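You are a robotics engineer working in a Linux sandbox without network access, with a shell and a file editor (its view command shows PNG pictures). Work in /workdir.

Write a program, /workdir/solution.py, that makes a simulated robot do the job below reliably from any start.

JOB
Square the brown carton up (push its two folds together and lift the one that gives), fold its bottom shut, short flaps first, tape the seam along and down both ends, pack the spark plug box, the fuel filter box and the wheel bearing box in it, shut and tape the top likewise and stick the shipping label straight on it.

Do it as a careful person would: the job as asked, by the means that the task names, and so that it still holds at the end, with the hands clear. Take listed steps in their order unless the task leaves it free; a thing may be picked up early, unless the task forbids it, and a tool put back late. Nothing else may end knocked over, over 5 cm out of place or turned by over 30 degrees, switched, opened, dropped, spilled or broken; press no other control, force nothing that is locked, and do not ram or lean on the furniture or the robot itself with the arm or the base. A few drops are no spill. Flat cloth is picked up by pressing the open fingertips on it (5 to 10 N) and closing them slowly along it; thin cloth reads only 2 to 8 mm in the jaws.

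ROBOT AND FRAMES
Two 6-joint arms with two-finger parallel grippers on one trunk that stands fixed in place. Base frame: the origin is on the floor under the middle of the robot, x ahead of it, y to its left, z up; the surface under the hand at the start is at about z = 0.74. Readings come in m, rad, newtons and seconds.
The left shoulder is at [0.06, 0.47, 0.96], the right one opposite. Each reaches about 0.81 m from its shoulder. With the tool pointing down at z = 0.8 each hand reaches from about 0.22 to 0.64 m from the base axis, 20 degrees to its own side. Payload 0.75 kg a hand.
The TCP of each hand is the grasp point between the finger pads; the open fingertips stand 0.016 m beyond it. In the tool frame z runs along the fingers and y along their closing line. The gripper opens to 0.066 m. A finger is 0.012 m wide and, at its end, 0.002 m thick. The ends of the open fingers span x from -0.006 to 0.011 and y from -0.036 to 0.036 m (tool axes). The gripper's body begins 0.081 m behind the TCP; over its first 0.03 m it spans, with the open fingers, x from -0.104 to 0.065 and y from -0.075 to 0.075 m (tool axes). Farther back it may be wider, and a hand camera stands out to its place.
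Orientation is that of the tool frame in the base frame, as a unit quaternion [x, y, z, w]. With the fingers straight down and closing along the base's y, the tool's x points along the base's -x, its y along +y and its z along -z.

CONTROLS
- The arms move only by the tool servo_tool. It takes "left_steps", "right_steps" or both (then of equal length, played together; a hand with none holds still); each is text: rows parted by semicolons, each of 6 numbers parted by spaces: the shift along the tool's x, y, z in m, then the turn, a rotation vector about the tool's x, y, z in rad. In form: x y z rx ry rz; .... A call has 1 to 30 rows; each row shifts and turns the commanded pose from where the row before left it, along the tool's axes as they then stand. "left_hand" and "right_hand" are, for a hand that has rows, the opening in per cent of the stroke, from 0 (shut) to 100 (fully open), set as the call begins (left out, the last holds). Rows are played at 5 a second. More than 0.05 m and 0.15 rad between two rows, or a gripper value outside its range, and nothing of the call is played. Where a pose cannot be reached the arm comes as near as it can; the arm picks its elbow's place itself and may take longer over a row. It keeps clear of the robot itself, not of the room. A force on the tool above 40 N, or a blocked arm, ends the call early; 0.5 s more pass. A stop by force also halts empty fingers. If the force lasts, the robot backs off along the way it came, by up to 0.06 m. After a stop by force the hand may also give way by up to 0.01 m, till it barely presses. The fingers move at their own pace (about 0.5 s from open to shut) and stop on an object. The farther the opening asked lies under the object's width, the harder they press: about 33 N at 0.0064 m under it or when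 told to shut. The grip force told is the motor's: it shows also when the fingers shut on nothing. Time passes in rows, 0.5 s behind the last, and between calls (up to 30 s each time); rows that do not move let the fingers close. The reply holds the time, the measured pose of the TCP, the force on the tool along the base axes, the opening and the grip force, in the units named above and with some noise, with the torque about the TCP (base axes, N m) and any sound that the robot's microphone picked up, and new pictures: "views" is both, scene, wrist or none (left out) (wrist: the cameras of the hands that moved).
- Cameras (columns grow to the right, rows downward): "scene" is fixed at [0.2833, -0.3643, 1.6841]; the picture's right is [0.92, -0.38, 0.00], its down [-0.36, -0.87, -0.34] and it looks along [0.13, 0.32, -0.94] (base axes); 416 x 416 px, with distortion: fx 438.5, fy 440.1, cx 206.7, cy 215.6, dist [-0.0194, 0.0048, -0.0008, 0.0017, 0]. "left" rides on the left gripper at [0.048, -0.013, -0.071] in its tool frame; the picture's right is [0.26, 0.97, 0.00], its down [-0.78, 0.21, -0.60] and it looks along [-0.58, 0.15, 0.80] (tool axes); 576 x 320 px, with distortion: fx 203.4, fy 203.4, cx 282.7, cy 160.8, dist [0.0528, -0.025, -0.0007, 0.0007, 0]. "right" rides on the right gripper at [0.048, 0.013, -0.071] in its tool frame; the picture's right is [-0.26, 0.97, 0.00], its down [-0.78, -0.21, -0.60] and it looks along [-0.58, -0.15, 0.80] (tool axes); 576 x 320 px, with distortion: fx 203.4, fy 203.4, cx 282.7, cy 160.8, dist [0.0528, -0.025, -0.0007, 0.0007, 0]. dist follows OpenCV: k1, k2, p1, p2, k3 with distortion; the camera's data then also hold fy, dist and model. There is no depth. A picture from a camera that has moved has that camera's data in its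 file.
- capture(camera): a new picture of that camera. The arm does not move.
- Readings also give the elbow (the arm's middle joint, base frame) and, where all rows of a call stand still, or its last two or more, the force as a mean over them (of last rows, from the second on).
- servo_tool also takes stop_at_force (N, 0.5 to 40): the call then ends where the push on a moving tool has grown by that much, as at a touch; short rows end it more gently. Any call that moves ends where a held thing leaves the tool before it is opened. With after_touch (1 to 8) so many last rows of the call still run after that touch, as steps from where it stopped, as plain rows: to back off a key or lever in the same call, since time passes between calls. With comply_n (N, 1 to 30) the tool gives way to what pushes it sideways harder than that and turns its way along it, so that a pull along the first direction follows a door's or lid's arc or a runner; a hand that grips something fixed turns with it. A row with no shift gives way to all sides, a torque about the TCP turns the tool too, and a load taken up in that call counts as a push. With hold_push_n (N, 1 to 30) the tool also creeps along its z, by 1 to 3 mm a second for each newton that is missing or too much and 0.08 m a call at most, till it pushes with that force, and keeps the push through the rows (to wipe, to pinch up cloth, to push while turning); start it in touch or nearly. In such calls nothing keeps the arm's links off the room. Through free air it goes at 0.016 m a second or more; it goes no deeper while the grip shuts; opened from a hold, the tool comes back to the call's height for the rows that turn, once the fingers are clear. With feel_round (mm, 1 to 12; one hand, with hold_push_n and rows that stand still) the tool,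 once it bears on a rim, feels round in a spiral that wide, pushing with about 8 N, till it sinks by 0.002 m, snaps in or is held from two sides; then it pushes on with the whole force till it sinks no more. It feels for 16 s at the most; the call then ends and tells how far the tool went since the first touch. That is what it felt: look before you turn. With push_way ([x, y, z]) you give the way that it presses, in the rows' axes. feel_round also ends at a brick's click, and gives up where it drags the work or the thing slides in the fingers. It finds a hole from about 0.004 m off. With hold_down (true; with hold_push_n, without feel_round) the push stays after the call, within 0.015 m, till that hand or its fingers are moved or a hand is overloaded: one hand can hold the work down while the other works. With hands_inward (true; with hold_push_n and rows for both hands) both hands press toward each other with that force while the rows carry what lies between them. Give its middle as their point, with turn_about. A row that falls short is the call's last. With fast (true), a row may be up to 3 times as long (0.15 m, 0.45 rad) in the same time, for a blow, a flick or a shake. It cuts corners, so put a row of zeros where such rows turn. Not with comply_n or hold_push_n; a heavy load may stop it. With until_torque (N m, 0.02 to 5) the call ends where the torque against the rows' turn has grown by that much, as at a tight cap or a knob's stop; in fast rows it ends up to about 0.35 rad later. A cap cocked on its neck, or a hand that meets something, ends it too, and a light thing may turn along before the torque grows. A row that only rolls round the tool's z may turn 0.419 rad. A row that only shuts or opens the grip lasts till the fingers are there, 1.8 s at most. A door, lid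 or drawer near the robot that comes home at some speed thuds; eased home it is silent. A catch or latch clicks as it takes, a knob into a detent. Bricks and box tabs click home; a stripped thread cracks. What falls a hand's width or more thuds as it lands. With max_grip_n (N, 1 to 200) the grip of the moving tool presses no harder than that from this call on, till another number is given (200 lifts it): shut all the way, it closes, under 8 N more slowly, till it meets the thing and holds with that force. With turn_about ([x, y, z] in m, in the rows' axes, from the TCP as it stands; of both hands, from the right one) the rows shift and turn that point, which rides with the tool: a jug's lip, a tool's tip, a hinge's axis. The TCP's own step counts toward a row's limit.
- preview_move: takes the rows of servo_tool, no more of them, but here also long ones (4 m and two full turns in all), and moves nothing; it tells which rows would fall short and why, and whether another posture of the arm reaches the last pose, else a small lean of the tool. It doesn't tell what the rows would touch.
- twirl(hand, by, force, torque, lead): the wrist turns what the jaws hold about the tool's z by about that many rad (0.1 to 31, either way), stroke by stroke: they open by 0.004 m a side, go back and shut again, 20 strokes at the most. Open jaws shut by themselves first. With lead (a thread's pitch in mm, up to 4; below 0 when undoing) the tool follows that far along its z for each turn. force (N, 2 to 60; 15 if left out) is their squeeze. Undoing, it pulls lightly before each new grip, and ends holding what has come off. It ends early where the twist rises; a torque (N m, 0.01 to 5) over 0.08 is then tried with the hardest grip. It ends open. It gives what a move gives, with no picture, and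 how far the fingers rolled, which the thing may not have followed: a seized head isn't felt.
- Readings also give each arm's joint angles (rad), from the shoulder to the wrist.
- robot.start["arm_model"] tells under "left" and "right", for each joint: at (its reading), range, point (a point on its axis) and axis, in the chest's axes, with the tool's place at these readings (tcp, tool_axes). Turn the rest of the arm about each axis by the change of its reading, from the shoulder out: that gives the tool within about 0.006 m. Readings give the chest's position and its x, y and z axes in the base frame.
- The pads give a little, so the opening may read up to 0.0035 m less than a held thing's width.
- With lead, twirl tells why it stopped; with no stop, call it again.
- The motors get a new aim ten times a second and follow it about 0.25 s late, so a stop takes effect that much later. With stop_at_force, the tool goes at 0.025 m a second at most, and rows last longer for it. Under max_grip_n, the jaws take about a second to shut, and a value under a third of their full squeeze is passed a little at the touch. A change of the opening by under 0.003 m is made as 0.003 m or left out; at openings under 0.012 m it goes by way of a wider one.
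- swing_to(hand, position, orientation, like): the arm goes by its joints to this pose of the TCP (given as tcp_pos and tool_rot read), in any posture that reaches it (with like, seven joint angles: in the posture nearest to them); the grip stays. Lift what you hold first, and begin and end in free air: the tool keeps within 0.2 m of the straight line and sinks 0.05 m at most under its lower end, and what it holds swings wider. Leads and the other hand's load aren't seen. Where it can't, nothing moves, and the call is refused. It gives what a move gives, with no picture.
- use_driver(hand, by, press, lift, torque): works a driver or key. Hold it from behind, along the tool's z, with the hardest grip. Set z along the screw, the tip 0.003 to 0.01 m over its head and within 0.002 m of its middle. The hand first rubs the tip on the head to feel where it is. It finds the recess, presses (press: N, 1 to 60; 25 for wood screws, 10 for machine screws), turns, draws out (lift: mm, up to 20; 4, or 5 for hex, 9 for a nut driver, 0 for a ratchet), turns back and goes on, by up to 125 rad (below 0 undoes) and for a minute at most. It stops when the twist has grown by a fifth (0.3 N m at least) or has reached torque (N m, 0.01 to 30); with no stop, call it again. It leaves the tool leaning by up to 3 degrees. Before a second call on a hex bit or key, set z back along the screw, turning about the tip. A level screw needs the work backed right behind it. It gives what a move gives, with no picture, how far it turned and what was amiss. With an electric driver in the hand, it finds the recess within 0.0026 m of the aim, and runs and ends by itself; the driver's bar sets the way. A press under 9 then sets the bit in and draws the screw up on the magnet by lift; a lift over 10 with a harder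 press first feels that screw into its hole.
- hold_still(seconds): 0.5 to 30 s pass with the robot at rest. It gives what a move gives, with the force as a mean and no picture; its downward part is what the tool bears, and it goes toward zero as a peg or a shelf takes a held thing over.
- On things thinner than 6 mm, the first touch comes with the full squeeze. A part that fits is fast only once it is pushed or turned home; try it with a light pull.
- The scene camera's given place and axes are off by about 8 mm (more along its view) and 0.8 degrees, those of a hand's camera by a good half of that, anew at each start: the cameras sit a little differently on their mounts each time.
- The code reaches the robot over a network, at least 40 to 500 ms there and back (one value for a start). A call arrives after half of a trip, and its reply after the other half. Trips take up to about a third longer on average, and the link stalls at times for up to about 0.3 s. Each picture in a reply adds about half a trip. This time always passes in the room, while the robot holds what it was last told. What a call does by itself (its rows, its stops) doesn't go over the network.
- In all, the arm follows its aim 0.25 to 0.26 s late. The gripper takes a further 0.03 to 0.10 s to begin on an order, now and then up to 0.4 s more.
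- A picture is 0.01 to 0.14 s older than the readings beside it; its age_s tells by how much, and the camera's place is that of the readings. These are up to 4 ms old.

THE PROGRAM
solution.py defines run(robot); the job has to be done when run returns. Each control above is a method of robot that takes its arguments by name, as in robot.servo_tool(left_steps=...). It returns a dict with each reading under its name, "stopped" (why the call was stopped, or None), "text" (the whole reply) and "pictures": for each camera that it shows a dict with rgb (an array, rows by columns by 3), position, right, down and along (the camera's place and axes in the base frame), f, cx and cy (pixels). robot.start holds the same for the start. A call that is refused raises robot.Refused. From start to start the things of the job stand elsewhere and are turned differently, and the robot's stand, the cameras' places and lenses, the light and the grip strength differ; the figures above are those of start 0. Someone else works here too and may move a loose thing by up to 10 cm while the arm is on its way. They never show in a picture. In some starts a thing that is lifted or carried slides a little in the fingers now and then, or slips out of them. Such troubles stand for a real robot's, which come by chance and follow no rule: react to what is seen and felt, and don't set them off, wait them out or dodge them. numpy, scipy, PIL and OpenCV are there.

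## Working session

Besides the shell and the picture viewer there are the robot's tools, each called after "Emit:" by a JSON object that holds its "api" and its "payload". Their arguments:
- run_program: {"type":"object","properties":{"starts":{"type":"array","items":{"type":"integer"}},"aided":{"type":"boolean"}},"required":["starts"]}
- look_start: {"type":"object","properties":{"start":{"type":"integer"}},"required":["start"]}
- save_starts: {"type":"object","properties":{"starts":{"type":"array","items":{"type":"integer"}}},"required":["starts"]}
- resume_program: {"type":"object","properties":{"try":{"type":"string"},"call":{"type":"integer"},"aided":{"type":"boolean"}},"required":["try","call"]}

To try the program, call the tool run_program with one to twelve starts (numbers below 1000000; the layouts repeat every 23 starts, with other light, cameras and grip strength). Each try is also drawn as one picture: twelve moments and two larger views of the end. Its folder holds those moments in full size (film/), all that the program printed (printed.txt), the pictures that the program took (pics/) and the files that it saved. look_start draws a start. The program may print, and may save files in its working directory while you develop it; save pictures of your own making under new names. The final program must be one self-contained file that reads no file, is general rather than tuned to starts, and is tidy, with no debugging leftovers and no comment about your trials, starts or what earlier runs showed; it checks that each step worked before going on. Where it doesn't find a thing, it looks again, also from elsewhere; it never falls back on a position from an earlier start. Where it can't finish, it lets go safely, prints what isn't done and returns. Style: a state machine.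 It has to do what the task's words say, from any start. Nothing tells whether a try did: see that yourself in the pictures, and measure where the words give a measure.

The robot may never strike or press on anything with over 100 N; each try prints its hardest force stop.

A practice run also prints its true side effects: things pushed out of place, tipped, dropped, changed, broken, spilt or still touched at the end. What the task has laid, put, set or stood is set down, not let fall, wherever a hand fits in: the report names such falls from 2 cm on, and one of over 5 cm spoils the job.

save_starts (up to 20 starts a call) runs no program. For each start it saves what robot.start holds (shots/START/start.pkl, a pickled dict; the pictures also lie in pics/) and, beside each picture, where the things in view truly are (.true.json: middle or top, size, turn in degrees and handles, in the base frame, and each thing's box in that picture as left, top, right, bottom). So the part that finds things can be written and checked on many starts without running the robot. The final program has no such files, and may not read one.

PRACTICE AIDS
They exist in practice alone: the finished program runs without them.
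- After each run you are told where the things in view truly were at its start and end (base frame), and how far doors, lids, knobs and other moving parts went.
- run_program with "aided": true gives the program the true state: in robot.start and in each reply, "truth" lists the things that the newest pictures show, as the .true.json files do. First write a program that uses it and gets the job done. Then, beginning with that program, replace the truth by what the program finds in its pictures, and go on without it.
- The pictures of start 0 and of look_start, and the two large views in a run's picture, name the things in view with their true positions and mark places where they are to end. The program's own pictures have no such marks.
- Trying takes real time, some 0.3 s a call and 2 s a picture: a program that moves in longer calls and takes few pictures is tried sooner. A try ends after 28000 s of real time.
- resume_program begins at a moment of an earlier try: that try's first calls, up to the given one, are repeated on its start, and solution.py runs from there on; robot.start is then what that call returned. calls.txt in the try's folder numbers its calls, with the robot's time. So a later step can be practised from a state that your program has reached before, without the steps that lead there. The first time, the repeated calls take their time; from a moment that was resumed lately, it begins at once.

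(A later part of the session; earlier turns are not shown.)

```bash
cd /workdir; cat src/p6_grips.py; cat src/p9_machine.py
```

```text
# ---------------------------------------------------------------- where the hands go; angles in degrees
# A function that takes a side (1 left, -1 right) gives the tool's pose and the force that it exerts there.

def sin(degrees):
    return math.sin(degrees * DEG)


def cos(degrees):
    return math.cos(degrees * DEG)


def slant(heading, tilt):
    """Fingers that point down and are tilted toward the heading."""
    return rz(heading * DEG) @ ry(-tilt * DEG) @ DOWN


def corner_at(point, R, x=0.004):
    """Tool pose that puts the fingertips at the point; x picks their far edge (-0.002), middle or camera edge (0.01)."""
    return Pose(point - R @ vec(x, 0, TIP), R)


def resting(point, R, normal=Z):
    """Tool pose whose fingertips rest on a surface at the point."""
    return corner_at(point + normal * (abs(normal @ R) @ (0.006, 0.001, 0)), R)


def fork(side, frame, y, z, tilt, force=0.0, down=0.0):
    """Open fingers that stand against a fold of the carton."""
    pose = corner_at(vec(0, y, max(z, 0.012 * sin(tilt))), slant(-90 * side, tilt), -0.002)
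    return frame @ pose, -side * force * frame.R[:, 1] - down * Z


def forks_on_folds(side, frame, opening, rise, crease, left_tilt, right_tilt, force, lift):
    """The tube stands on a crease, is opened so far, and its long lower wall has risen so far from the table."""
    spread, lifted = 0.0025 * sin(opening / 2), opening - rise
    if side > 0:
        return fork(1, frame, crease + 0.22 * cos(rise) + spread, 0.223 * sin(rise) - 0.001 + lift, left_tilt, force,
                    (3 + force / 4) * (rise < 1))
    return fork(-1, frame, crease - 0.148 * cos(lifted) - spread, max(0.154 * sin(lifted) - 0.002 + lift, 0.011),
                right_tilt, force)


def dragging(side, frame, lift=0.0, force=0.0, goal=None):
    """Open fingers on top of the flat carton, which they draw toward the goal."""
    point = vec(0, side * 0.11, 0.007 + lift)
    draw = unit(goal @ point - frame @ point) if goal else np.zeros(3)
    return frame @ resting(point, slant(-90 * side, 15)), force * (0.4 * draw - Z)


def skew(side, K):
    """How far the right hand stays behind the carton's turn, to spare its reach."""
    return -0.7 * math.atan2(-K.R[0, 1], K.R[1, 1]) if side < 0 else 0.0


def palm(side, K, lean, force=0.0, out=0.0):
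    """Fingertips against a long wall; they grip the card only while they point no more than a little downward."""
    normal, above = K.R @ (side * Y), K.R @ ry(lean * DEG) @ Z
    tilt = math.asin(min(sin(25), 0.2 / max(0.01, above[2]))) / DEG
    R = rz(skew(side, K)) @ aim(-(normal * cos(tilt) + above * sin(tilt)), -above)
    return tip_at(K.p + normal * (SIDE + 0.0015 + out + 0.002 * sin(tilt)), R), -force * normal


def splaying(side, K, angle, load=1.0):
    """Shut fingers that bend a long flap outward."""
    radius, tilt = 0.058, np.interp(angle, (30, 115), (33, 18 if side > 0 else 33))
    way, normal = vec(0, side * sin(angle), cos(angle)), vec(0, -side * cos(angle), sin(angle))
    gap = SHEET + (FLAP - radius) * max(0.0, math.tan((tilt + 16 - angle) * DEG))
    point = vec(0, side * SIDE, LONG_HINGE) + radius * way + gap * normal
    return K @ corner_at(point, slant(-90 * side + skew(side, K) / DEG, tilt), 0.01), -load * 0.25 / radius * K.R @ normal


def folding_short(side, K, angle, load=1.0, aside=0.0):
    """Shut fingers that fold a short flap inward: the left hand the far one.

    The hands lean away from each other, and are turned so that the fingers' tapered sides do not shear the carton.
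    """
    radius, lean = np.interp(angle, (20, 60, 90, 146), (0.058, 0.041, 0.037, 0.04)), np.interp(angle, (0, 50, 110, 140), (0, 6, 6, 0))
    way, normal = vec(-side * sin(angle), 0, cos(angle)), vec(side * cos(angle), 0, sin(angle))
    gap = SHEET + (FLAP - radius) * math.tan(max(0, 18 - angle) * DEG) + 0.002 * abs(cos(angle))
    point = vec(side * END, side * aside, SHORT_HINGE) + radius * way + gap * normal
    R = ry(side * lean * DEG) @ slant(-90 * side - 7, np.interp(angle, (20, 120), (28, 11)))
    return K @ corner_at(point, R, 0.01), -load * 0.22 / radius * K.R @ normal


def folding_long(side, K, angle, load=1.0, out=0.0):
    """Shut fingers that fold a long flap inward. At first they slide toward its hinge, which holds the carton down."""
    radius = np.interp(angle, (-65, -18, 10), (0.064, 0.059, 0.056))
    way, normal = vec(0, -side * sin(angle), cos(angle)), vec(0, side * cos(angle), sin(angle))
    R = slant(-78 - K.yaw / DEG, 45) if side > 0 else slant(57, 50)
    gap = SHEET + (FLAP - radius) * math.tan(max(0, -18 - angle) * DEG)
    point = vec(0.03, side * (SIDE + out), LONG_HINGE) + radius * way + gap * normal
    steep = max(angle, 15)
    push = vec(0, side * cos(steep), sin(steep))
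    return K @ resting(point, R, push), -load * 0.25 / radius * K.R @ push


def straddling(K, y=0.0, lift=0.0):
    """The right hand's open fingers across the seam, one on each long flap; the one on the left flap may be lifted."""
    R = slant(57, 50)
    across = unit(np.cross(R[:, 1] * np.sign(R[0, 1]), Z))
    return K @ resting(vec(0.03, y, LID + lift / 2), turn(-across * lift / STROKE) @ R)


def holding_side(K):
    """The right hand's open fingers on the right long flap, clear of the tape."""
    return K @ resting(vec(-0.02, -0.06, LID), slant(72, 50))


GUN_MASS, GUN_CENTRE = 0.38, vec(-0.115, 0.05, 0)
GUN_GRIP = tip_at(vec(-0.19, 0.033, -0.014), DOWN @ rz(math.pi))       # the tool's pose in the gun's frame
ROLLER = 0.012


def about(point, R):
    return Pose(point - R @ point, R)


def grasping(G):
    """Fingers round the handle of the gun that lies at G, a little rolled to keep the forearm off its stop."""
    return (G @ about(vec(0, 0.033, 0), rx(-10 * DEG)) @ GUN_GRIP).shifted(-0.001 * Z)


def rolled(G, angle, lift=0.0):
    """The gun that lay at G, rolled up onto the rim of its roll, and turned there to spare the wrist."""
    rim, swing = vec(-0.106, 0.113, -0.027), max(0.0, 14 * DEG - G.yaw) * np.clip((angle - 30) / 55, 0, 1)
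    return (G @ about(rim, rz(swing) @ rx(-angle * DEG))).shifted(lift * Z)


def gun_over(K, x, z, lean):
    """The gun with its roller across the seam, and its handle leaning from the upright toward the far end."""
    return K @ Pose((x, 0, z), ry(lean * DEG) @ np.column_stack([-Z, -X, Y]))


def taping(hold, K, x, z, lean, forward=0.0, up=0.0):
    """The tool's pose that puts the roller there while it exerts these forces; the wrist's roll gives under them."""
    G, force = gun_over(K, x, z, lean), K.R @ vec(forward, 0, up)
    tool = G @ hold.inv()
    twist = (np.cross(G.p - tool.p, force) + np.cross(G @ GUN_CENTRE - tool.p, 9.81 * GUN_MASS * Z)) @ tool.R[:, 2]
    return tool @ Pose(R=rz(2.5 * DEG * twist)), force


def pinching(B, height, heading, lean, along):
    """Fingers round the top of a box whose middle is at B."""
    return B @ Pose(R=rz(heading * DEG)) @ corner_at(vec(along, 0, height / 2 - 0.011), slant(0, lean))


def hooking(edge, way, veer, tilt):
    """Poses of fingers that reach across a box, dip behind its far upper edge, draw it back so far, and rise from it."""
    dip = -0.007 * math.tan((74 - tilt) * DEG)
    stations = ((-0.05, 0.03), (-0.02, 0.005), (0.007, 0.004), (0.007, dip), (0.007 - way, dip), (-0.008 - way, 0.03))
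    return [edge @ corner_at(vec(x, 0, z), slant(veer, tilt), 0.01) for x, z in stations]


def nipping(F, yaw, x, z, y=0.0):
    """Fingers above and below a label whose frame is F, turned by the yaw from its length."""
    return F @ tip_at(vec(x, y, z), ry(22 * DEG) @ rz(yaw * DEG) @ aim(X, Y)) @ Pose(-0.004 * X)


# ---------------------------------------------------------------- the machine

class Machine(Job):
    """Runs the states, and decides where to go on when one of them fails."""

    # How often a state may be entered for the same piece of work.
    VISITS = {"place": 9, "find_carton": 8, "fetch_box": 8, "fetch_gun": 7, "fold_long": 7, "make_room": 7, "square": 6}
    USUAL_VISITS = 4
    # Where to go on with empty hands after a failure. All other states begin again by finding the carton.
    FALLBACKS = {"take_stock": "take_stock", "fetch_box": "fetch_box", "free_box": "fetch_box", "pack": "fetch_box",
                 "return_gun": "check_seam",
                 "fetch_label": "fetch_label", "stick_label": "press_label", "press_label": "press_label", "finish": None}

    def __init__(self, robot):
        super().__init__(robot)
        self.state = "take_stock"
        self.visits = Counter()
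        self.undone = ["shut and tape its bottom", *(f"pack the {name}" for name in SPARES),
                       "shut and tape its top", "stick the label straight on it"]

    def work(self):
        while self.state:
            self.step()
        squaring = ["square the carton up"] * (not isinstance(self.carton, Carton))
        print("Not done: " + "; ".join(squaring + self.undone) + "." if self.undone else "The job is done.")

    def step(self):
        piece = self.state, self.end, len(self.boxes)
        self.attempt = self.visits[piece]
        self.visits[piece] += 1
        if self.attempt >= self.VISITS.get(self.state, self.USUAL_VISITS):
            print(f"Giving up after {self.attempt} tries at {self.state}.")
            self.state = "finish"
        try:
            self.state = getattr(self, self.state)()
        except Trouble as trouble:
            print(f"In {self.state}: {trouble}.")
            self.state = self.recover(trouble)

    def recover(self, trouble):
        """Frees the hands and returns the state to go on with."""
        state, (left, right) = self.state, self.both
        for arm in self.both:
            if arm.held and isinstance(trouble, Lost):
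                self.gun_dropped |= arm.held is self.gun
                self.leave(arm, flat(*(arm.pose @ arm.held.hold).p[:2], arm.held.pose.yaw, arm.held.pose.p[2]))
        holds_down = (state == "fetch_gun" or left.held) and (self.carton.pose.inv() @ right.pose.p)[2] < LID + 0.025
        with suppress(Trouble):
            if holds_down:
                self.press({right: -18 * Z})
        for arm in [left] if holds_down else self.both:
            with suppress(Trouble):
                self.back_off(arm)
        if state == "finish":
            return None
        if left.held or right.held:
            return "return_gun" if left.held else "pack" if self.boxes else "stick_label"
        if state == "fetch_gun" and holds_down:
            return state
        if state != "find_carton":
            self.failed = state
        return self.FALLBACKS.get(state, "find_carton")

    def back_off(self, arm):
        """Takes the force off a hand, opens it if it is empty, and draws it back from whatever it touches."""
        arm.drift = np.zeros(6)
        self.play({arm: [arm.q] * 3}, {arm: 0 * Z})
        if arm.held:
            self.move({arm: arm.target.shifted(0.09 * Z)}, speed=0.05)
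            return
        self.grip(arm, min(STROKE, arm.width + 0.012))
        self.move({arm: [arm.target.back(0.025), arm.target.back(0.04).shifted(0.07 * Z)]}, speed=0.05)

    def finish(self):
        """Sets down whatever a hand still holds, and takes both hands away."""
        for arm in self.both:
            with suppress(Trouble):
                if arm.held:
                    drop = (arm.pose @ arm.held.hold @ arm.held.cloud)[:, 2].min() - TABLE
                    self.move({arm: arm.target.shifted(-drop * Z)}, speed=0.025, stop_at_force=20)
            with suppress(Trouble):
                if arm.held or arm.push.any():
                    arm.held, arm.load = None, Arm.load
                    self.back_off(arm)
        self.travel({arm: REST for arm in self.both})


def run(robot):
    Machine(robot).work()
```

```bash
cd /workdir; cat src/p7_carton.py
```

```text
# ---------------------------------------------------------------- squaring, turning and folding the carton

LANE = flat(0.43, 0.025, 0, TABLE)                # where the carton is opened and tumbled
WORK = {"bottom": flat(0.375, 0.035, 34 * DEG, TABLE), "packing": flat(0.348, 0.022, 24 * DEG, TABLE),
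        "top": flat(0.423, 0.064, 42.5 * DEG, TABLE)}

# Stations of forks_on_folds. The tube is opened well past square, as it springs back, and then rolled onto an end wall.
OPENING = np.array([(8, 0, -0.035, 12, 2, 21, 0), (14, 0, -0.035, 13, 3, 16, 0), (22, 0, -0.035, 15, 4, 10, 0),
                    (30, 0, -0.035, 17, 6, 7, 0), (45, 4, -0.044, 22, 8, 4, 0), (60, 11, -0.052, 27, 8, 3, 0),
                    (90, 22, -0.09, 36, 8, 3, 0), (115, 35, -0.11, 44, 12, 3, 0), (130, 41, -0.12, 50, 16, 3, 0),
                    (138, 45, -0.13, 54, 20, 4, 0.001), (136, 55, -0.1, 46, 28, 5, 0.002),
                    (136, 66, -0.065, 37, 37, 5, 0.002), (134, 76, -0.02, 30, 44, 5, 0.002),
                    (120, 78, 0, 30, 44, 3, 0.001), (104, 82, 0.04, 28, 44, 2, 0), (88, 85, 0.068, 28, 42, 1, -0.001)])
LANDING = LANE @ Pose(0.058 * Y)                  # where that crease ends up
FORK_TRIES = ((10, 2, 24), (9, 3, 26), (12, 1, 22))   # tilts of the left and right fingers, and push
# Where along its fold the right hand may stand, and its opening there.
FORK_SEATS = ((0, STROKE), (0.012, 0.054), (-0.012, 0.054), (0, 0.04), (0.02, 0.04), (-0.02, 0.04), (0.028, 0.024), (-0.028, 0.024))
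SQUEEZE, LIFT = 14.0, 0.015
SQUEEZE_SHEAR = 2 * DEG                           # what the squeeze itself does to an open carton
SPLAY = {"bottom": (45, 22), "top": (115, 63)}    # how far the long flaps are bent outward, and where they stay


class Folder(Cell):
    """The states that work on the carton itself. Each returns the name of the next."""

    carton = spares_board = None
    boxes = ()                                    # those that are not yet packed
    end = "bottom"                                # the end that is being worked on
    shorts_down = False
    attempt = 0                                   # how often the present state has been entered before
    failed = None                                 # the state in which the carton was last seen to be amiss

    def flaps(self, *which):
        return self.carton.shape[list(which)] / DEG

    @property
    def splayed(self):
        return self.flaps(LEFT, RIGHT).max() < 14 - SPLAY[self.end][1]

    @property
    def loose(self):
        """Whether no flap keeps the carton square."""
        return self.end == "bottom" and not self.shorts_down

    @property
    def bench(self):
        """Where the carton has to stand for what comes next."""
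        packing = self.end == "top" and (self.boxes or self.flaps(LEFT, RIGHT).min() < 15)
        return WORK["packing" if packing else self.end]

    def astray(self, leeway):
        shift, swing = self.footing().gap(self.bench)
        return max(shift / 0.01, swing / (2.5 * DEG)) > leeway

    def fork_room(self, place, shift=0.0, width=STROKE):
        """How much room the hands have at the folds of a flat carton that lies at the place."""
        gaps = []
        for arm, tilt, frame, opening, spared in zip(self.both, FORK_TRIES[0], (place, place @ Pose(shift * X)),
                                                     (STROKE, width), (None, self.spares_board)):
            poses = [fork(arm.side, frame, arm.side * 0.19, 0.004 * (arm.side < 0), tilt)[0], forks_on_folds(arm.side, frame, *OPENING[4])[0]]
            gaps.append(self.leeway(arm, poses, 1, self.obstacles(self.carton, self.table, spared), opening, 0.15))
        return min(gaps)

    def best_seat(self):
        return max(FORK_SEATS, key=lambda seat: min(self.fork_room(self.carton.pose, *seat), 0.005) + 0.03 * seat[1])

    def best_place(self):
        """The place near by that leaves most room at the folds, and that the flat carton can be slid to."""
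        now = self.carton.pose

        def worth(place):
            shift, swing = now.gap(place)
            return min(self.fork_room(place), 0.012) - 0.03 * shift - 0.004 * swing - 0.02 * abs(place.p[0] - 0.45)

        places = [flat(x, y, yaw * DEG, TABLE) for x in (0.42, 0.45, 0.48)
                  for y in now.p[1] + np.arange(-0.06, 0.061, 0.006) for yaw in range(-20, 21, 5)]
        return next(self.slides(self.carton, places, worth), now)

    def make_room(self):
        """Slides the flat carton along the table if the fingers cannot get behind both of its folds."""
        blank, hands = self.carton, self.both
        if self.fork_room(blank.pose, *self.best_seat()) > 0.0045 - 0.0025 * self.attempt:
            return "square"
        self.approach(blank, lambda: {arm: dragging(arm.side, blank.pose, 0.05)[0] for arm in hands}, 1,
                      left_hand=100, right_hand=100)
        start, goal = blank.pose, self.best_place()
        self.follow(hands, dragging, [(start, 0.01)], speed=0.08)
        self.follow(hands, dragging, [(start,)], speed=0.02)
        self.press({arm: -9 * Z for arm in hands})
        beyond = start.toward(goal, 1.2)
        self.press({arm: dragging(arm.side, start, 0, 9, beyond)[1] for arm in hands}, 2)
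        self.follow(hands, dragging, [(start.toward(goal, t), 0, 9, beyond) for t in (0.25, 0.5, 0.75, 1)], speed=0.02, spin=0.2)
        self.expect(hands, 0.02, "the flat carton does not slide")
        self.press({arm: 0 * Z for arm in hands})
        self.follow(hands, dragging, [(goal, 0.05)], speed=0.08)
        blank.pose = goal
        self.find(blank, hands)
        return "make_room"

    def square(self):
        """Pushes the two folds together, lifts the right one, and leaves the opened tube on an end wall."""
        blank, hands = self.carton, self.both
        left_tilt, right_tilt, push = FORK_TRIES[self.attempt % len(FORK_TRIES)]
        shift, width = self.best_seat()

        def beside(side, out, left_up, right_up, force=0.0, left_down=0.0, right_down=0.0):
            if side > 0:
                return fork(1, blank.pose, out, left_up, left_tilt, force, left_down)
            return fork(-1, blank.pose @ Pose(shift * X), -out, right_up, right_tilt, force, right_down)

        def opening(side, way, *station):
            return forks_on_folds(side, blank.pose.toward(LANE, way) @ Pose(shift * X * (side < 0)), *station)

        self.approach(blank, lambda: {arm: beside(arm.side, 0.193, 0.05, 0.05)[0] for arm in hands}, 1,
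                      left_hand=100, right_hand=100 * width / STROKE)
        if self.fork_room(blank.pose, shift, width) < -0.002:
            raise Trouble("there is no room for the fingers behind the folds")
        self.follow(hands, beside, [(0.193, 0.016, 0.016)], speed=0.08)
        self.settle(*hands)
        self.follow(hands, beside, [(0.191, 0, 0.006)], speed=0.03)
        self.press({self.left: -7 * Z}, 3)
        self.follow(hands, beside, [(0.1835, -0.0015, 0.003, 0, 4, 2)], speed=0.02)
        self.press({arm: beside(arm.side, 0.1835, 0, 0, push, 9, 2)[1] for arm in hands})
        self.expect(hands, 0.01, "the fingers slid over a fold of the flat carton")
        self.follow(hands, beside, [(0.1835, -0.0015, 0.017, push, 9)], speed=0.01)
        self.expect(hands, 0.009, "the fold was not lifted")
        stations = np.column_stack([np.interp(range(len(OPENING)), (4, 8), (0, 1)), OPENING])
        for first, last in ((0, 3), (3, 5), (5, 9), (9, len(stations) - 1)):
            self.follow(hands, opening, make_interp_spline(range(len(stations)), stations, 1)(
                np.linspace(first, last, 3 * (last - first) + 1)), speed=0.04 if last < 6 else 0.06)
            self.expect(hands, 0.012, "the carton did not open between the hands")
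        self.move({self.left: [self.left.target.shifted(d) for d in (0.03 * Y, vec(0, 0.09, 0.03))],
                   self.right: [self.right.target.shifted(d) for d in (vec(0, -0.02, 0.01), vec(0, -0.06, 0.15))]}, speed=0.08)
        self.adopt(make_tube(LANDING))
        self.find(self.carton, hands)
        return "stand_up"

    def adopt(self, carton):
        """Takes this for the model of the carton from now on."""
        self.things[self.things.index(self.carton)] = self.carton = carton

    def footing(self):
        """Where the carton is on the table; for a lying one that leans, where it will be once it is squared."""
        K = self.carton.pose
        middle = K.p - 0.75 * END * K.R[2, 0] * K.R[:, 0]
        return flat(*middle[:2], math.atan2(-K.R[0, 1], K.R[1, 1]), TABLE)

    def carry(self, pitch, stops, leans):
        """Takes the carton between the hands as it lies at the pitch, and tips and turns it through the stops.

        Each stop is a place and a pitch. The leans turn the left and right fingers about the line between the hands.
        """
        carton, hands = self.carton, self.both
        above, ahead = 0.032 * (self.end == "top"), 0.016 * (not self.loose)      # keep the left hand off the robot's stand
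        eaves = 0.056 * max(0.0, -sin(self.flaps(LEFT, RIGHT).min())) * (self.end == "top")
        wide = 0.03 + eaves + END * abs(math.sin(carton.shape[0])) * (pitch != 0)

        def holding(side, place, pitch, lift=0.0, force=0.0, out=0.0, shear=0.0):
            middle = carton.stood(place, pitch).shifted(lift * Z) @ Pose((ahead * (side > 0) - side * SIDE * shear, 0, above))
            return palm(side, middle, leans[side < 0], force, out)

        self.approach(carton, lambda: {arm: holding(arm.side, self.footing(), pitch, 0.015, out=wide)[0] for arm in hands},
                      -1, left_hand=100, right_hand=0)
        start = (self.footing(), pitch)
        shear = carton.shape[0] - SQUEEZE_SHEAR if pitch == 0 and self.loose else 0.0
        carton.shape[0] = 0
        self.follow(hands, holding, [(*start, 0, 0, out, shear) for out in (wide - 0.015, 0)], speed=0.03)
        self.press({arm: holding(arm.side, *start, 0, SQUEEZE)[1] for arm in hands})
        self.expect(hands, 0.012, "the carton is not between the hands")
        self.follow(hands, holding, [(*start, LIFT, SQUEEZE)], speed=0.04)
        for (a, first), (b, last) in zip([start, *stops], stops):
            self.follow(hands, holding, [(a.toward(b, t), first + t * (last - first), LIFT, SQUEEZE)
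                                         for t in np.linspace(0.1, 1, 10)], speed=0.08, spin=0.4)
            carton.pose = carton.stood(b, last)
            self.expect(hands, 0.012, "the carton slipped from between the hands")
        self.follow(hands, holding, [(*stops[-1], -0.001, SQUEEZE)], speed=0.02)
        self.press({arm: 0 * Z for arm in hands})
        self.follow(hands, holding, [(*stops[-1], 0.002, 0, 0.012), (*stops[-1], 0.035, 0, 0.03 + 1.2 * eaves)], speed=0.04)

    def stand_up(self):
        """Stands the lying carton up, with the end that points toward the robot on top."""
        self.carry(-90, [(LANE, -10), (self.bench, 0)], (20, 10))
        self.find(self.carton, self.both)
        return "place"

    def place(self):
        """Sets the standing carton right if it is not square or not where the arms can work on it."""
        if self.astray(2 if self.loose else 1.4 if self.bench is WORK["packing"] else 1) or self.loose and abs(self.carton.shape[0]) > 5.5 * DEG:
            self.carry(0, [(self.bench, 0)], (15 * (not self.loose), 0))
            self.find(self.carton, self.both)
            return "place"
        if self.shorts_down:
            return "fold_long"
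        if not self.splayed:
            return "splay"
        return "fetch_box" if self.end == "top" and self.boxes else "fold_short"

    def lay_down(self):
        """Tips the carton, whose bottom is taped, away from the robot, so that its top points toward it."""
        self.carry(0, [(LANE, 10), (LANE, 90)], (-15, -15))
        self.find(self.carton, self.both)
        return "turn_to_top"

    def turn_to_top(self):
        self.adopt(Carton(self.carton.pose @ Pose(R=ry(math.pi)), [0] * 5 + [90 * DEG] * 4))
        self.end, self.shorts_down = "top", False
        return "stand_up"

    def guesses(self):
        """How the carton may lie after the last failure, each way with the state that goes on from there."""
        if self.failed in ("make_room", "square"):
            return [("make_room", make_flat_carton(LANE)), ("stand_up", make_tube(LANDING))]
        shape, splay = self.carton.shape, -SPLAY[self.end][1]
        if self.failed == "stand_up":
            ways = [("stand_up", -90, shape), ("place", 0, shape)]
        elif self.failed == "lay_down":
            ways = [("turn_to_top", 90, shape), ("lay_down", 0, shape)]
        else:
            shorts, longs = ([88], (splay, -5, 40, 90)) if self.shorts_down else ((0, 45, 88), (0, splay))
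            ways = [("place", 0, np.r_[shape[0], vec(*angles) * DEG, shape[5:]])
                    for angles in itertools.product(shorts, shorts, longs, longs) if self.shorts_down or angles[2] == angles[3]]
        return [(state, Carton(self.carton.stood(self.footing(), pitch), shape)) for state, pitch, shape in ways]

    def find_carton(self):
        """Looks how the carton lies after something has gone wrong with it."""
        x, y, z = EYES_FAR[self.attempt % len(EYES_FAR)]
        views = self.look_at(LANE @ (0.1 * Z), {arm: (x, y * arm.side, z) for arm in self.both})
        guesses, shares = self.guesses(), []
        for _, guess in guesses:
            seek(guess, views, 0.12, 0.6)
            shares.append(refine(guess, views, self.obstacles(self.carton, self.table), guess.spread, Pose(guess.pose.p))[0])
        if max(shares) < 0.45:
            raise Trouble("the carton does not lie in any way that can be worked on")
        state, guess = guesses[np.argmax(shares)]
        self.adopt(guess)
        return state

    def bend(self, grip, stations, speed=0.04, within=0.011):
        """Leads both hands along the arcs of two flaps."""
        self.follow(self.both, grip, [(self.carton.pose, *np.atleast_1d(station)) for station in stations], speed=speed)
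        self.expect(self.both, within, "a flap does not give")

    def rise(self, height):
        self.move({arm: arm.target.shifted(height * Z) for arm in self.both})

    def splay(self):
        """Bends the long flaps outward, so that the hands have room over the opening."""
        carton, hands = self.carton, self.both
        self.approach(carton, lambda: {arm: splaying(arm.side, carton.pose, -3)[0].shifted(0.045 * Z) for arm in hands}, 1,
                      left_hand=0, right_hand=0)
        self.bend(splaying, [(-3, 0)], 0.06)
        self.settle(*hands)
        most, rest = SPLAY[self.end]
        self.bend(splaying, np.arange(5, most + 1, 10))
        self.pause(2)
        self.bend(splaying, [(angle, 0) for angle in np.linspace(most - 20, 0.5 * rest - 8, 4)], 0.06)
        self.rise(0.06)
        carton.shape[[LEFT, RIGHT]] = -rest * DEG
        self.find(carton, hands)
        if not self.splayed:
            raise Trouble("the long flaps did not stay open")
        return "place"

    def fold_short(self):
        """Folds both short flaps deep into the carton, so that they spring back no farther than level.

        They only pass between the long walls while the carton is square; opposite shifts of the hands shear it so.
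        """
        carton, hands = self.carton, self.both
        self.approach(carton, lambda: {arm: folding_short(arm.side, carton.pose, -10)[0].shifted(0.045 * Z) for arm in hands},
                      1, left_hand=0, right_hand=0)
        self.bend(folding_short, [(-10, 0)], 0.08)
        self.settle(*hands)
        self.bend(folding_short, (0, 15, 30, 45, 60), within=0.014)
        for aside, angles in ((0.004, (65, 75, 90, 105)), (0.009, [105]), (-0.002, [105])):
            self.bend(folding_short, [(angle, 1, aside * self.loose) for angle in angles], within=0.02)
            if max((arm.pose.p - arm.target.p)[2] for arm in hands) < 0.008:
                break
        else:
            raise Trouble("the short flaps do not pass between the long walls")
        self.bend(folding_short, (120, 135, 146, 156), within=0.013)
        self.pause(2.5)
        self.bend(folding_short, [(angle, 0) for angle in (120, 90, 55)], 0.05)
        self.rise(0.04)
        carton.shape[[NEAR, FAR]] = 88 * DEG
        self.find(carton, hands)
        if self.flaps(NEAR, FAR).min() < 76:
            raise Trouble("the short flaps did not stay down")
        self.shorts_down = True
        return "fold_long"

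    def fold_long(self):
        """Folds the long flaps over the short ones and leaves the right hand on both.

        Where the carton has been packed they are only creased, so that the hands can take it to where it is taped.
        """
        carton, (left, right) = self.carton, self.both
        first = self.flaps(LEFT, RIGHT).min()
        self.approach(carton, lambda: {arm: folding_long(arm.side, carton.pose, first, 0, 0.02)[0].shifted(0.06 * Z)
                                       for arm in self.both}, 1, left_hand=0, right_hand=0)
        self.bend(folding_long, [(first, 0, 0.02)], 0.1)
        self.settle(left, right)
        self.bend(folding_long, [(first, 0.3), *np.linspace(min(first + 8, 90), 90, 13)], within=0.012)
        carton.shape[1:5] = 90 * DEG
        if self.astray(3):
            self.pause(3)
            self.bend(folding_long, [(75, 0.5), (55, 0), (35, 0)])
            self.rise(0.04)
        else:
            self.straddle()
            if not self.astray(1.3):
                return "fetch_gun"
            self.press({right: 0 * Z})
            self.move({right: right.target.shifted(0.08 * Z)}, speed=0.05)
        carton.shape[[LEFT, RIGHT]] = (90 if carton.taped else 40) * DEG
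        self.find(carton, self.both)
        return "place"

    def straddle(self):
        """Opens the right hand across the seam, so that it holds both long flaps, and takes the left one away."""
        K, (left, right) = self.carton.pose, self.both
        self.move({right: straddling(K, -0.015, 0.008)}, speed=0.005, right_hand=100)
        self.move({right: [straddling(K, -0.003, 0.008), straddling(K)]}, speed=0.02)
        self.press({right: -18 * Z, left: 0 * Z})
        self.move({left: left.target.back(0.1).shifted(0.05 * Z)}, left_hand=100)
        self.expect([right], 0.009, "the long flaps are not down")
        self.find(self.carton, [left])
        if self.flaps(LEFT, RIGHT).min() < 66:
            raise Trouble("a long flap got away from the fingers")
        self.carton.shape[1:5] = 90 * DEG
```

```bash
cd /workdir; cat src/p8_job.py
```

```text
# ---------------------------------------------------------------- taping

GUN_VIA = gun_over(flat(0.52, 0.34, 20 * DEG), 0, 0.92, -35)   # where the gun hangs between its board and the carton
WALL, TOP = END + SHEET + ROLLER, LID + ROLLER                 # the roller's middle on an end and on top
SEAM = np.r_[-END - vec(0.034, 0.024, 0.013), np.linspace(-0.1, 0.1, 11), END + vec(0.013, 0.024, 0.034)]     # end to end
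HANDLE = 0.0216                                                # the opening where the handle lies flat between the pads
GUN_PLAY = (0.008, 0.001, 0.0005, 0.01, 0.1)                   # how far the gun may shift and turn between the fingers
LEGS = {"bottom": (0.006, -49), "top": (0.014, -44)}           # the roller's lowest place on the ends, and its lean there
EYES_ENDS = ((0.26, 0.1, 0.17), (0.23, 0.17, 0.2))


class Taper(Folder):
    """The states that use the tape gun. The right hand holds the long flaps down meanwhile."""

    gun = gun_place = gun_hold = handle_width = None
    gun_dropped = False
    pried = 0.0                                   # how far a push on the roller has turned the handle between the fingers

    def fetch_gun(self):
        """Takes the gun by its handle and rolls it up on the rim of its roll, where the fingers can bear it."""
        gun, left = self.gun, self.left
        self.find(gun, [left], swing=math.pi)
        self.approach(gun, lambda: {left: grasping(gun.pose).back(0.07)}, -1, left_hand=70)
        self.move({left: grasping(gun.pose)}, speed=0.05)
        self.settle(left)
        self.grip(left, 0)
        self.pause(0.5)
        if abs(left.width - HANDLE) > 0.006:
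            raise Trouble("the handle of the tape gun is not in the fingers")
        place = gun.pose
        if self.gun_place is None or self.gun_place.gap(place)[0] > 0.035 and not self.gun_dropped:
            self.gun_place = place                # it belongs where it was found, or where someone has moved it to
        self.take(left, gun, left.pose.inv() @ place)
        self.gauge(left, (0.004, 0.002, 0.004, 0.03, 0.002, 0.01))
        gun.hold = (about(0.01 * Z, ry(-4.5 * DEG)) @ GUN_GRIP.inv()).shifted(gun.hold @ GUN_GRIP.p)
        self.move({left: [rolled(place, angle, -0.003 * cos(angle)) @ GUN_GRIP for angle in range(15, 86, 10)]},
                  speed=0.06, spin=0.4, push={left: 1.5 * Z})
        left.load, left.probe = (GUN_MASS, gun.hold @ GUN_CENTRE), gun.hold.p
        self.move({left: rolled(place, 85, 0.1) @ gun.hold.inv()}, speed=0.06, push={left: 0 * Z})
        if abs(left.width - HANDLE) < 0.0008:
            return "tape"
        print("The tape gun has slid in the fingers; taking it anew.")
        self.lay_gun_down()
        return "fetch_gun"

    def roll(self, *stations, speed=0.035, pry=0):
        """Leads the roller through stations: place along the seam, height, lean, and push forward and upward.

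        If the push pries the fingers one way (1) or the other (-1), their opening tells by how much.
        """
        left, hold = self.left, self.gun_hold @ about(GUN_GRIP.p, rz(self.pried))
        self.follow([left], lambda _, *station: taping(hold, self.carton.pose, *station), stations, speed=speed, spin=0.35)
        self.expect([left], 0.016, "the roller has left its way")
        if pry:
            self.pried = pry * np.interp(left.width - self.handle_width, (0, 0.002, 0.004), (0, 9, 12)) * DEG

    def hold_down(self, pose):
        """Shifts the right hand's hold on the carton's top, while the roller keeps the carton down."""
        right = self.right
        self.press({right: 0 * Z}, 3)
        self.move({right: [right.target.back(0.03).shifted(0.01 * Z), pose.back(0.03).shifted(0.005 * Z)]})
        self.move({right: pose}, speed=0.04)
        self.press({right: -20 * Z})

    def take_aim(self):
        """Brings the gun to the carton and looks where its roller is: the scene camera shows best how it points."""
        gun, left, K = self.gun, self.left, self.carton.pose
        way = (GUN_VIA, gun_over(flat(0.36, 0.2, 25 * DEG), 0, K.p[2] + 0.14, -35), gun_over(K, -0.14, 0.12, -42))
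        self.move({left: [pose @ gun.hold.inv() for pose in way]})
        self.gauge(left, GUN_PLAY, 20.0)
        refine(gun, [self.look("scene")], [], (0.002, 0.002, 0.004, 0, 0.06), left.pose)
        self.gun_hold, self.handle_width, self.pried = left.pose.inv() @ gun.pose, left.width, 0.0
        left.probe = gun.hold.p

    def tape(self):
        """Lays one strip up the near end, along the seam and down the far end, and cuts it.

        On the ends the handle leans far over, so that the push on the roller hardly pries the fingers open.
        """
        K, (low, lean) = self.carton.pose, LEGS[self.end]
        self.take_aim()
        self.roll((-WALL - 0.009, 0.035, lean), speed=0.06)
        self.settle(self.left)
        self.heard = []
        self.roll((-WALL, low, lean), speed=0.02)
        for tries, push in enumerate((4.5, 5.5, 6.5, 8)):
            start = low + 0.006 * tries
            self.roll(*[(-WALL, start, lean - 3 * tries, push)] * 3, pry=1)
            if "rip" in self.heard:
                break
        else:
            raise Trouble("the tape did not stick to the near end")
        for z in np.linspace(start, 0.045, 4)[1:]:
            self.roll((-WALL, z, np.interp(z, (low, 0.045), (lean, lean - 9)), push, 1), speed=0.02, pry=1)
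        self.roll((-WALL, 0.052, lean - 8, 2, 1), speed=0.02, pry=1)
        self.heard = []
        self.roll((-WALL, 0.062, -48, 2, 1), (-0.123, 0.073, -34, 0.5, 1), speed=0.025, pry=1)
        self.roll((-0.106, 0.072, -12, 1.5, 0), speed=0.025)
        self.pried = 0.0
        self.roll((-0.104, TOP, -8, 1.5, -1), (-0.102, TOP, -8, 1.5, -5), (-0.099, TOP, -8, 1.5, -10), speed=0.01)
        self.roll((-0.085, TOP, -8, 1, -10))
        if "snap" in self.heard:
            print("The tape tore at the edge; beginning a new strip.")
            self.roll((-0.085, TOP, -8), (-0.1, 0.13, -20))
            return "tape"
        self.hold_down(holding_side(K))
        self.roll((0, TOP, -8, 1, -10), (0.06, TOP, 0, 1, -9), (0.1, TOP, 20, 1, -7))
        self.hold_down(straddling(K @ Pose(-0.06 * X)))
        self.roll((0.104, TOP, 20, 1, -6), (0.127, 0.065, 25, 1, 0), (0.138, 0.054, 35, 0, -1), (0.138, 0.043, 60, 0, -1),
                  (0.133, 0.039, 89, 0, -0.5), (WALL, 0.04, 89), (WALL, 0.04, 89, -4), speed=0.02, pry=-1)
        for pull in (3, 6):                       # the tape's drag may have kept the roller up on the corner
            if (K.inv() @ self.left.pose @ self.gun_hold).p[2] > 0.0455:
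                self.roll((0.136, 0.042, 89, pull / 2), (0.136, 0.036, 89, pull / 2, -pull), (WALL, 0.038, 89, 0, -pull / 2),
                          (WALL, 0.038, 89, -4, -1), speed=0.02, pry=-1)
        for z in (0.038, 0.026, low):
            self.roll(*[(WALL, z, 89, -6, -1)] * 2, speed=0.02, pry=-1)
        self.heard = []
        for lean in range(48, 17, -6):
            self.roll((WALL, 0.018, lean, -2.5, 0))
            if self.heard[-1:] == ["snap"]:
                break
        self.roll((WALL + 0.025, 0.02, lean + 5))
        self.roll((0.17, 0.09, 35), speed=0.1)
        return "return_gun"

    def lay_gun_down(self):
        """Sets the gun down on the rim of its roll, rolls it onto its side, and lets go."""
        left, place, tool = self.left, self.gun_place, self.gun.hold.inv()
        self.move({left: [rolled(place, 85, lift) @ tool for lift in (0.1, 0.015)]})
        self.settle(left)
        self.move({left: rolled(place, 85) @ tool}, speed=0.03)
        left.load = (0.4 * GUN_MASS, left.load[1])
        poses = [rolled(place, angle) @ tool for angle in (75, 60, 45, 30, 22, 18, 15, 12, 10)]
        self.move({left: [pose for pose in poses if left.room(pose) > 0.01]}, speed=0.06, spin=0.4)
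        self.leave(left, place)
        self.grip(left, 0.046)
        self.move({left: grasping(place).back(0.07)}, speed=0.06)

    def return_gun(self):
        """Lays the gun down where it lay, and takes the right hand off the carton."""
        left, right = self.both
        self.move({left: GUN_VIA @ self.gun.hold.inv()})
        self.gauge(left, GUN_PLAY, 20.0)
        self.lay_gun_down()
        self.press({right: 0 * Z})
        self.move({right: right.target.back(0.04).shifted(0.03 * Z)})
        return "check_seam"

    def tape_in(self, view):
        """At each point of SEAM, whether the view shows tape (1), bare card (-1) or neither (0)."""
        K, x = self.carton.pose, np.clip(SEAM, -END - SHEET, END + SHEET)
        across = np.r_[np.linspace(-0.012, 0.012, 10), np.linspace(0.044, 0.062, 5), np.linspace(-0.062, -0.044, 5)]
        points = np.stack([K @ np.column_stack([x, 0 * x + y, LID - abs(SEAM - x)]) for y in across], 1)
        normals = np.where((SEAM == x)[:, None], Z, np.outer(np.sign(x), K.R[:, 0]))
        sights = view.pose.p - points[:, 0]
        uv = view.project(points).reshape(len(SEAM), -1, 2)
        tints = pick(view.tints, uv).reshape(len(SEAM), 4, 5, 3).mean(2)      # two patches on the seam, two beside it
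        plain = view.shows(uv).reshape(len(SEAM), 4, 5).all(2) & (tints[..., 2] > 0.12)
        card = (tints * plain[..., None])[:, 2:].sum(1) / np.maximum(plain[:, 2:].sum(1), 1)[:, None]
        brighter, redder, _ = (tints[:, :2] - card[:, None]).T
        clear = plain[:, :2].all(1) & plain[:, 2:].any(1) & ((sights * normals).sum(1) > 0.3 * np.linalg.norm(sights, axis=1))
        return clear * np.sign((redder + 0.2 * np.maximum(brighter, 0)).min(0) - 0.045)

    def check_seam(self):
        """Looks from both ends whether the tape lies along the seam and down the walls. Its sheen may hide it in one view."""
        carton, seen = self.carton, [0 * SEAM]
        carton.taped = True
        for x, y, z in EYES_ENDS:
            views = self.look_at(carton.pose.p, {arm: carton.pose.R @ (arm.side * x, arm.side * y, z) for arm in self.both})
            if not self.fit(carton, views):
                views = self.find(carton, self.both)
            seen += map(self.tape_in, views[1:])
            taped = np.max(seen, 0) > 0
            if taped.all():
                break
        if taped[3:-3].mean() < 0.4:
            raise Trouble("no tape holds the flaps")
        if (np.min(seen, 0)[~taped] < 0).any() or taped.mean() < 0.8:
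            print("The tape does not cover the seam and both ends; laying another strip.")
            return "place"
        self.undone.remove(f"shut and tape its {self.end}")
        return "lay_down" if self.end == "bottom" else "fetch_label"


# ---------------------------------------------------------------- packing and labelling

FLOOR = -0.0448
# Size and colours of each box; its place in the carton; the lean of the fingers, and how far along the box they grip.
SPARES = {"spark plug box": ((0.088, 0.026, 0.026), (RED, WHITE, UNCLEAR), (0.031, 0.015), 14, -0.012),
          "fuel filter box": ((0.07, 0.036, 0.034), (GREEN, WHITE, UNCLEAR, MAT), (0.0205, -0.026), 14, -0.005),
          "wheel bearing box": ((0.048, 0.048, 0.024), (BLUE, WHITE, UNCLEAR), (-0.047, 0), 0, 0.009)}
LABEL_Y = -0.035
FEEDER = Pose((0.026, 0, -0.0755))                                             # its foot, from the label that it offers
DROOP = Pose(R=ry(33 * DEG)) @ Pose(0.04 * X)                                  # the label as it hangs from the fingertips
PEELING = ((-0.052, 0.008), (-0.08, 0.025), (-0.13, 0.06), (-0.16, 0.1))       # along and above the feeder
LAYING = ((-0.024, 0.054), (-0.033, 0.04), (-0.039, 0.025), (-0.042, 0.01))    # along and above the carton's top


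class Job(Taper):
    """The states that find everything, pack the boxes and stick the label on."""

    label = feeder = None
    along = 0.0                                   # how far from its middle the fingers hold a box
    nip = 0.0                                     # how far they are turned from the label's length

    def take_stock(self):
        """Calibrates the arms and cameras, and finds everything on the table."""
        (blank, gun_board, spares), views, _ = survey(self)
        self.carton, self.gun, self.label = make_flat_carton(flat(*blank.place, TABLE)), make_gun(), make_label()
        self.boxes = [make_box(name, *spare[:2]) for name, spare in SPARES.items()]
        leaflet = make_leaflet()
        boards = [block("board", flat(*slab.place, TABLE), (*slab.size, 0.006)) for slab in (gun_board, spares)]
        self.spares_board = boards[1]
        self.things += [*boards, self.carton, block("tub", flat(0.7, -0.62, 0, TABLE), (0.5, 0.4, 0.11))]
        wanted = [(leaflet, (0.68, 0), 0.12, 0.1), (self.gun, gun_board.place, 0.2, math.pi)]
        wanted += [(thing, spares.place, 0.2, math.pi / 2) for thing in (self.label, *self.boxes)]
        for thing, near, reach, swing in wanted:
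            thing.pose.p[:2] = near[:2]
            showing = [view for view in views if view.shows(view.project(thing.pose.p + 0.03 * Z))[0]]
            if not self.spot(thing, showing, reach, swing):
                self.find(thing, [self.left if near[1] > 0 else self.right], reach, swing)
            self.things.append(thing)
        label = self.label
        if (label.pose.p[:2] - spares.place[:2]) @ label.pose.R[:2, 0] < 0:
            label.pose = label.pose @ Pose(R=rz(math.pi))
        self.feeder = make_feeder(label.pose @ FEEDER)
        self.things.append(self.feeder)
        return "make_room"

    def best_pinch(self, box, place):
        """How a box that lies at the place is best picked up: the room that the hand has, its pose, and where it grips."""
        (length, width, height), _, _, lean, usual = SPARES[box.name]
        right, solids, pinches = self.right, self.obstacles(box, self.table), {}
        for heading, along in itertools.product(range(0, 360, 90 if length == width else 180), (usual, 0.012 - length / 2)):
            pose = pinching(place, height, heading, lean, along)
            gap = self.leeway(right, [pose.shifted(up * Z) for up in (0, 0.03, 0.07)], 1, solids, width + 0.016)
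            ease = 0.004 * min(right.room(pose, 1), 0.4) - 0.001 * abs(right.ik(pose, 1)[5]) if gap > 0 else -0.004
            pinches[gap, pose, along] = min(gap, 0.012) + ease - 0.005 * (along != usual)
        return max(pinches, key=pinches.get)

    def holds(self, box):
        return abs(self.right.width - SPARES[box.name][0][1]) < 0.006

    def fetch_box(self):
        """Picks the next box up by its top."""
        box, right = self.boxes[0], self.right
        (_, width, height), _, _, lean, _ = SPARES[box.name]

        def pinch():
            gap, pose, self.along = self.best_pinch(box, box.pose)
            if gap < -0.002:
                raise Trouble(f"there is no room for the fingers beside the {box.name}")
            return pose

        if self.attempt:
            for other in self.boxes[1:]:
                with suppress(Trouble):
                    self.find(other, [right], swing=math.pi / 2)
        self.find(box, [right], swing=math.pi / 2)
        if self.best_pinch(box, box.pose)[0] < 0:
            return "free_box"
        self.approach(box, lambda: {right: pinch().shifted(0.045 * Z)}, 1, right_hand=100 * (width + 0.016) / STROKE)
        self.move({right: pinch()}, speed=0.05)
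        self.settle(right)
        self.grip(right, 0, 12)
        self.pause(0.7)
        if not self.holds(box):
            raise Trouble(f"the {box.name} is not in the fingers")
        self.take(right, box, pinching(Pose(), height, 0, lean, self.along).inv())
        self.move({right: right.target.shifted(0.04 * Z)}, speed=0.05)
        return "pack"

    def best_pull(self, box):
        """A place with room for the fingers that a box can be drawn to; the tool's poses, the wrist's way and the opening."""
        right, half, board, pulls = self.right, box.fixed[0].half, self.spares_board.solids[0], {}
        for side, way in itertools.product(range(4), np.arange(0.025, 0.11, 0.015)):
            edge = box.pose @ Pose(R=rz(side * math.pi / 2)) @ Pose((half[side % 2], 0, half[2]))
            place = box.pose.shifted(-way * edge.R[:, 0])
            gap = self.best_pinch(box, place)[0]
            if gap > 0.002:
                overhang = np.clip(board.distance(place @ box.cloud[box.cloud[:, 2] < 0]).max() / 4, 0, 0.008)
                pulls[place] = min(gap, 0.012) - overhang - 0.03 * way, edge, way, min(0.035, 2 * half[1 - side % 2] - 0.014)
        solids, places = self.obstacles(box), list(self.slides(box, pulls, lambda place: pulls[place][0]))
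        for least, veer, place, tilt, wrist in itertools.product((0.002, -0.006), (0, 20, -20), places, (52, 44, 60, 36), (-1, 1)):
            _, edge, way, width = pulls[place]
            poses, width = hooking(edge, way, veer, tilt), 0.004 if veer else width
            if self.leeway(right, poses, wrist, solids, width) > least and self.leeway(right, poses[:1], wrist, solids, width) > 0.006:
                return place, poses, wrist, width
        raise Trouble(f"the {box.name} lies where the fingers cannot get at it")

    def free_box(self):
        """Hooks the fingers over a box that lies too close to something, and draws it out into the open."""
        box, right = self.boxes[0], self.right
        self.find(box, [right])
        goal, (before, near, over, hooked, drawn, away), wrist, width = self.best_pull(box)
        self.travel({right: right.posture(before, wrist)}, right_hand=100 * width / STROKE)
        self.anchor(right)
        self.move({right: near}, speed=0.05)
        self.settle(right)
        self.move({right: [over, hooked]}, speed=0.02)
        self.press({right: -5 * Z})
        self.move({right: drawn}, speed=0.02, push={right: 2.5 * unit(drawn.p - hooked.p) - 5 * Z})
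        self.press({right: 0 * Z})
        self.move({right: away}, speed=0.05)
        box.pose = goal
        return "fetch_box"

    def pack(self):
        """Sets the box in the fingers down on the carton's floor."""
        box, right, carton = self.boxes[0], self.right, self.carton
        (_, _, height), _, (x, y), lean, _ = SPARES[box.name]
        pinch = pinching(Pose(), height, 0, lean, self.along)

        def over():
            return carton.pose @ Pose((x / 2 - 0.02, y / 2 - 0.01, 0.11 + height / 2)) @ pinch

        self.approach(carton, lambda: {right: over()}, 1, watch=[self.left])
        self.gauge(right, (0.006, 0.001, 0.004, 0.02, 0.15, 0.02))
        spot = carton.pose @ Pose((x, y, FLOOR + height / 2 + 0.002))
        lowest = (spot @ pinch @ box.hold @ box.cloud)[:, 2].min()
        down = (spot @ pinch).shifted((spot.p[2] - height / 2 - lowest) * Z)
        self.move({right: [down.shifted(up * Z) for up in (0.09, 0.02)]}, speed=0.07)
        self.settle(right)
        self.move({right: down}, speed=0.03)
        if not self.holds(box):
            raise Lost(f"the {box.name} has left the fingers")
        self.leave(right, spot)
        self.grip(right, right.width + 0.009, 12)
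        self.move({right: [down.shifted(0.09 * Z), over()]}, speed=0.08)
        self.undone.remove(f"pack the {self.boxes.pop(0).name}")
        if not self.fit(carton, self.views(*self.both)):
            self.find(carton, self.both)
        return "place"

    def best_nip(self):
        """The turn of the fingers that leaves the hand room both at the feeder and over the carton."""
        right, solids = self.right, self.obstacles(self.label, self.feeder, self.carton)

        def worth(yaw):
            poses = [nipping(self.label.pose, yaw, *station) for station in PEELING]
            poses += [nipping(self.carton.pose, yaw, x, LID + z, LABEL_Y) for x, z in LAYING]
            gap, room = self.leeway(right, poses, -1, solids, 0.03, 0.05), min(right.room(pose, -1) for pose in poses)
            return min(gap, 0.02) + 0.05 * min(room, 0.2) - 0.00005 * abs(yaw)

        return max(range(-70, 71, 10), key=worth)

    def whiteness(self, views, pose):
        """How well the views agree with the label being at the pose: -1 to 1."""
        return votes(self.label.fixed, views, self.label.step, [pose])[0]

    def fetch_label(self):
        """Nips the end of the label that stands out from the feeder, and peels it off."""
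        label, right = self.label, self.right
        if self.whiteness(self.find(label, [right])[-1:], label.pose) < 0.4:
            raise Trouble("the label is not on its feeder")
        self.feeder.pose = label.pose @ FEEDER
        yaw = self.nip = self.best_nip()
        self.approach(label, lambda: {right: nipping(label.pose, yaw, -0.085, 0.004)}, -1, right_hand=40, max_grip_n=200)
        self.move({right: [nipping(label.pose, yaw, x, 0) for x in (-0.07, -0.043 - 0.004 * abs(sin(yaw)))]}, speed=0.04)
        self.settle(right, within=0.001)
        self.grip(right, 0)
        self.pause(0.7)
        self.move({right: [nipping(label.pose, yaw, *station) for station in PEELING]}, speed=0.03)
        views, hold = self.views(), nipping(Pose(), yaw, 0, 0).inv() @ DROOP
        if self.whiteness(views, right.pose @ hold) < self.whiteness(views, label.pose):
            raise Trouble("the label is still on its feeder")
        self.things.remove(label)
        self.take(right, label, hold)
        return "stick_label"

    def dab(self, point):
        """Presses the left fingertips on a point of the label, coming from above."""
        left, pose = self.left, resting(point, rz(self.carton.pose.yaw) @ slant(-90, 28))
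        self.move({left: pose.shifted(0.014 * Z)}, speed=0.06)
        self.move({left: pose}, speed=0.025)
        self.press({left: -8 * Z})

    def lift_off(self, arm, height):
        self.press({arm: 0 * Z}, 2)
        self.move({arm: arm.target.shifted(height * Z)}, speed=0.06)

    def over_label(self):
        left = self.left
        self.travel({left: left.posture(resting(self.label.pose @ vec(0.02, 0, 0.05), rz(self.carton.pose.yaw) @ slant(-90, 28)), 1)},
                    left_hand=55)
        self.anchor(left)

    def stick_label(self):
        """Lowers the label onto the top, free end first, and lets go of it once the left hand holds it down."""
        carton, label, (left, right) = self.carton, self.label, self.both

        def laying(x, z, y=0.0):
            return nipping(carton.pose, self.nip, x, LID + z, LABEL_Y + y)

        self.move({right: [laying(-0.09, 0.12, -0.05), laying(-0.024, 0.08)]})
        self.settle(right)
        views = self.find(carton, [left])
        label.pose = expected = right.pose @ label.hold
        if refine(label, views, [], (0.005, 0.005, 0.002, 0.01, 0.15, 0.15), expected @ DROOP.inv() @ Pose(R=DROOP.R), 12.0)[0] > 0.6:
            self.nip -= (expected.inv() @ label.pose).yaw / DEG
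            label.hold = right.pose.inv() @ label.pose
        self.move({right: [laying(*station) for station in LAYING]}, speed=0.025)
        self.leave(right, carton.pose @ Pose((0, LABEL_Y, LID + 0.0005)))
        self.over_label()
        self.dab(label.pose @ (0.02 * X))
        self.grip(right, 0.008)
        self.move({right: laying(-0.062, 0.008)}, speed=0.02)
        self.move({right: laying(-0.1, 0.04)}, speed=0.04)
        self.lift_off(left, 0.04)
        return "press_label"

    def press_label(self):
        """Dabs the label down all over, and looks how it sits."""
        carton, label = self.carton, self.label
        self.find(label, self.both, 0.06, 0.4)
        if (abs(carton.pose.inv() @ label.pose.p - LID * Z) > (END - 0.03, SIDE - 0.02, 0.005)).any():
            raise Trouble("the label does not lie on the carton")
        self.over_label()
        for x, y in ((-0.03, 0), (-0.03, 0.024), (-0.03, -0.024), (0.03, -0.024), (0.03, 0.024)):
            self.dab(label.pose @ vec(x, y, 0))
            self.lift_off(self.left, 0.014)
        self.fit(carton, self.find(label, self.both, 0.06, 0.4))
        seat = carton.pose.inv() @ label.pose
        if abs(wrap(seat.yaw, math.pi)) < 6 * DEG and abs(seat.p[0]) < END - 0.05 and abs(seat.p[1]) < SIDE - 0.03:
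            self.undone.remove("stick the label straight on it")
        return "finish"
```

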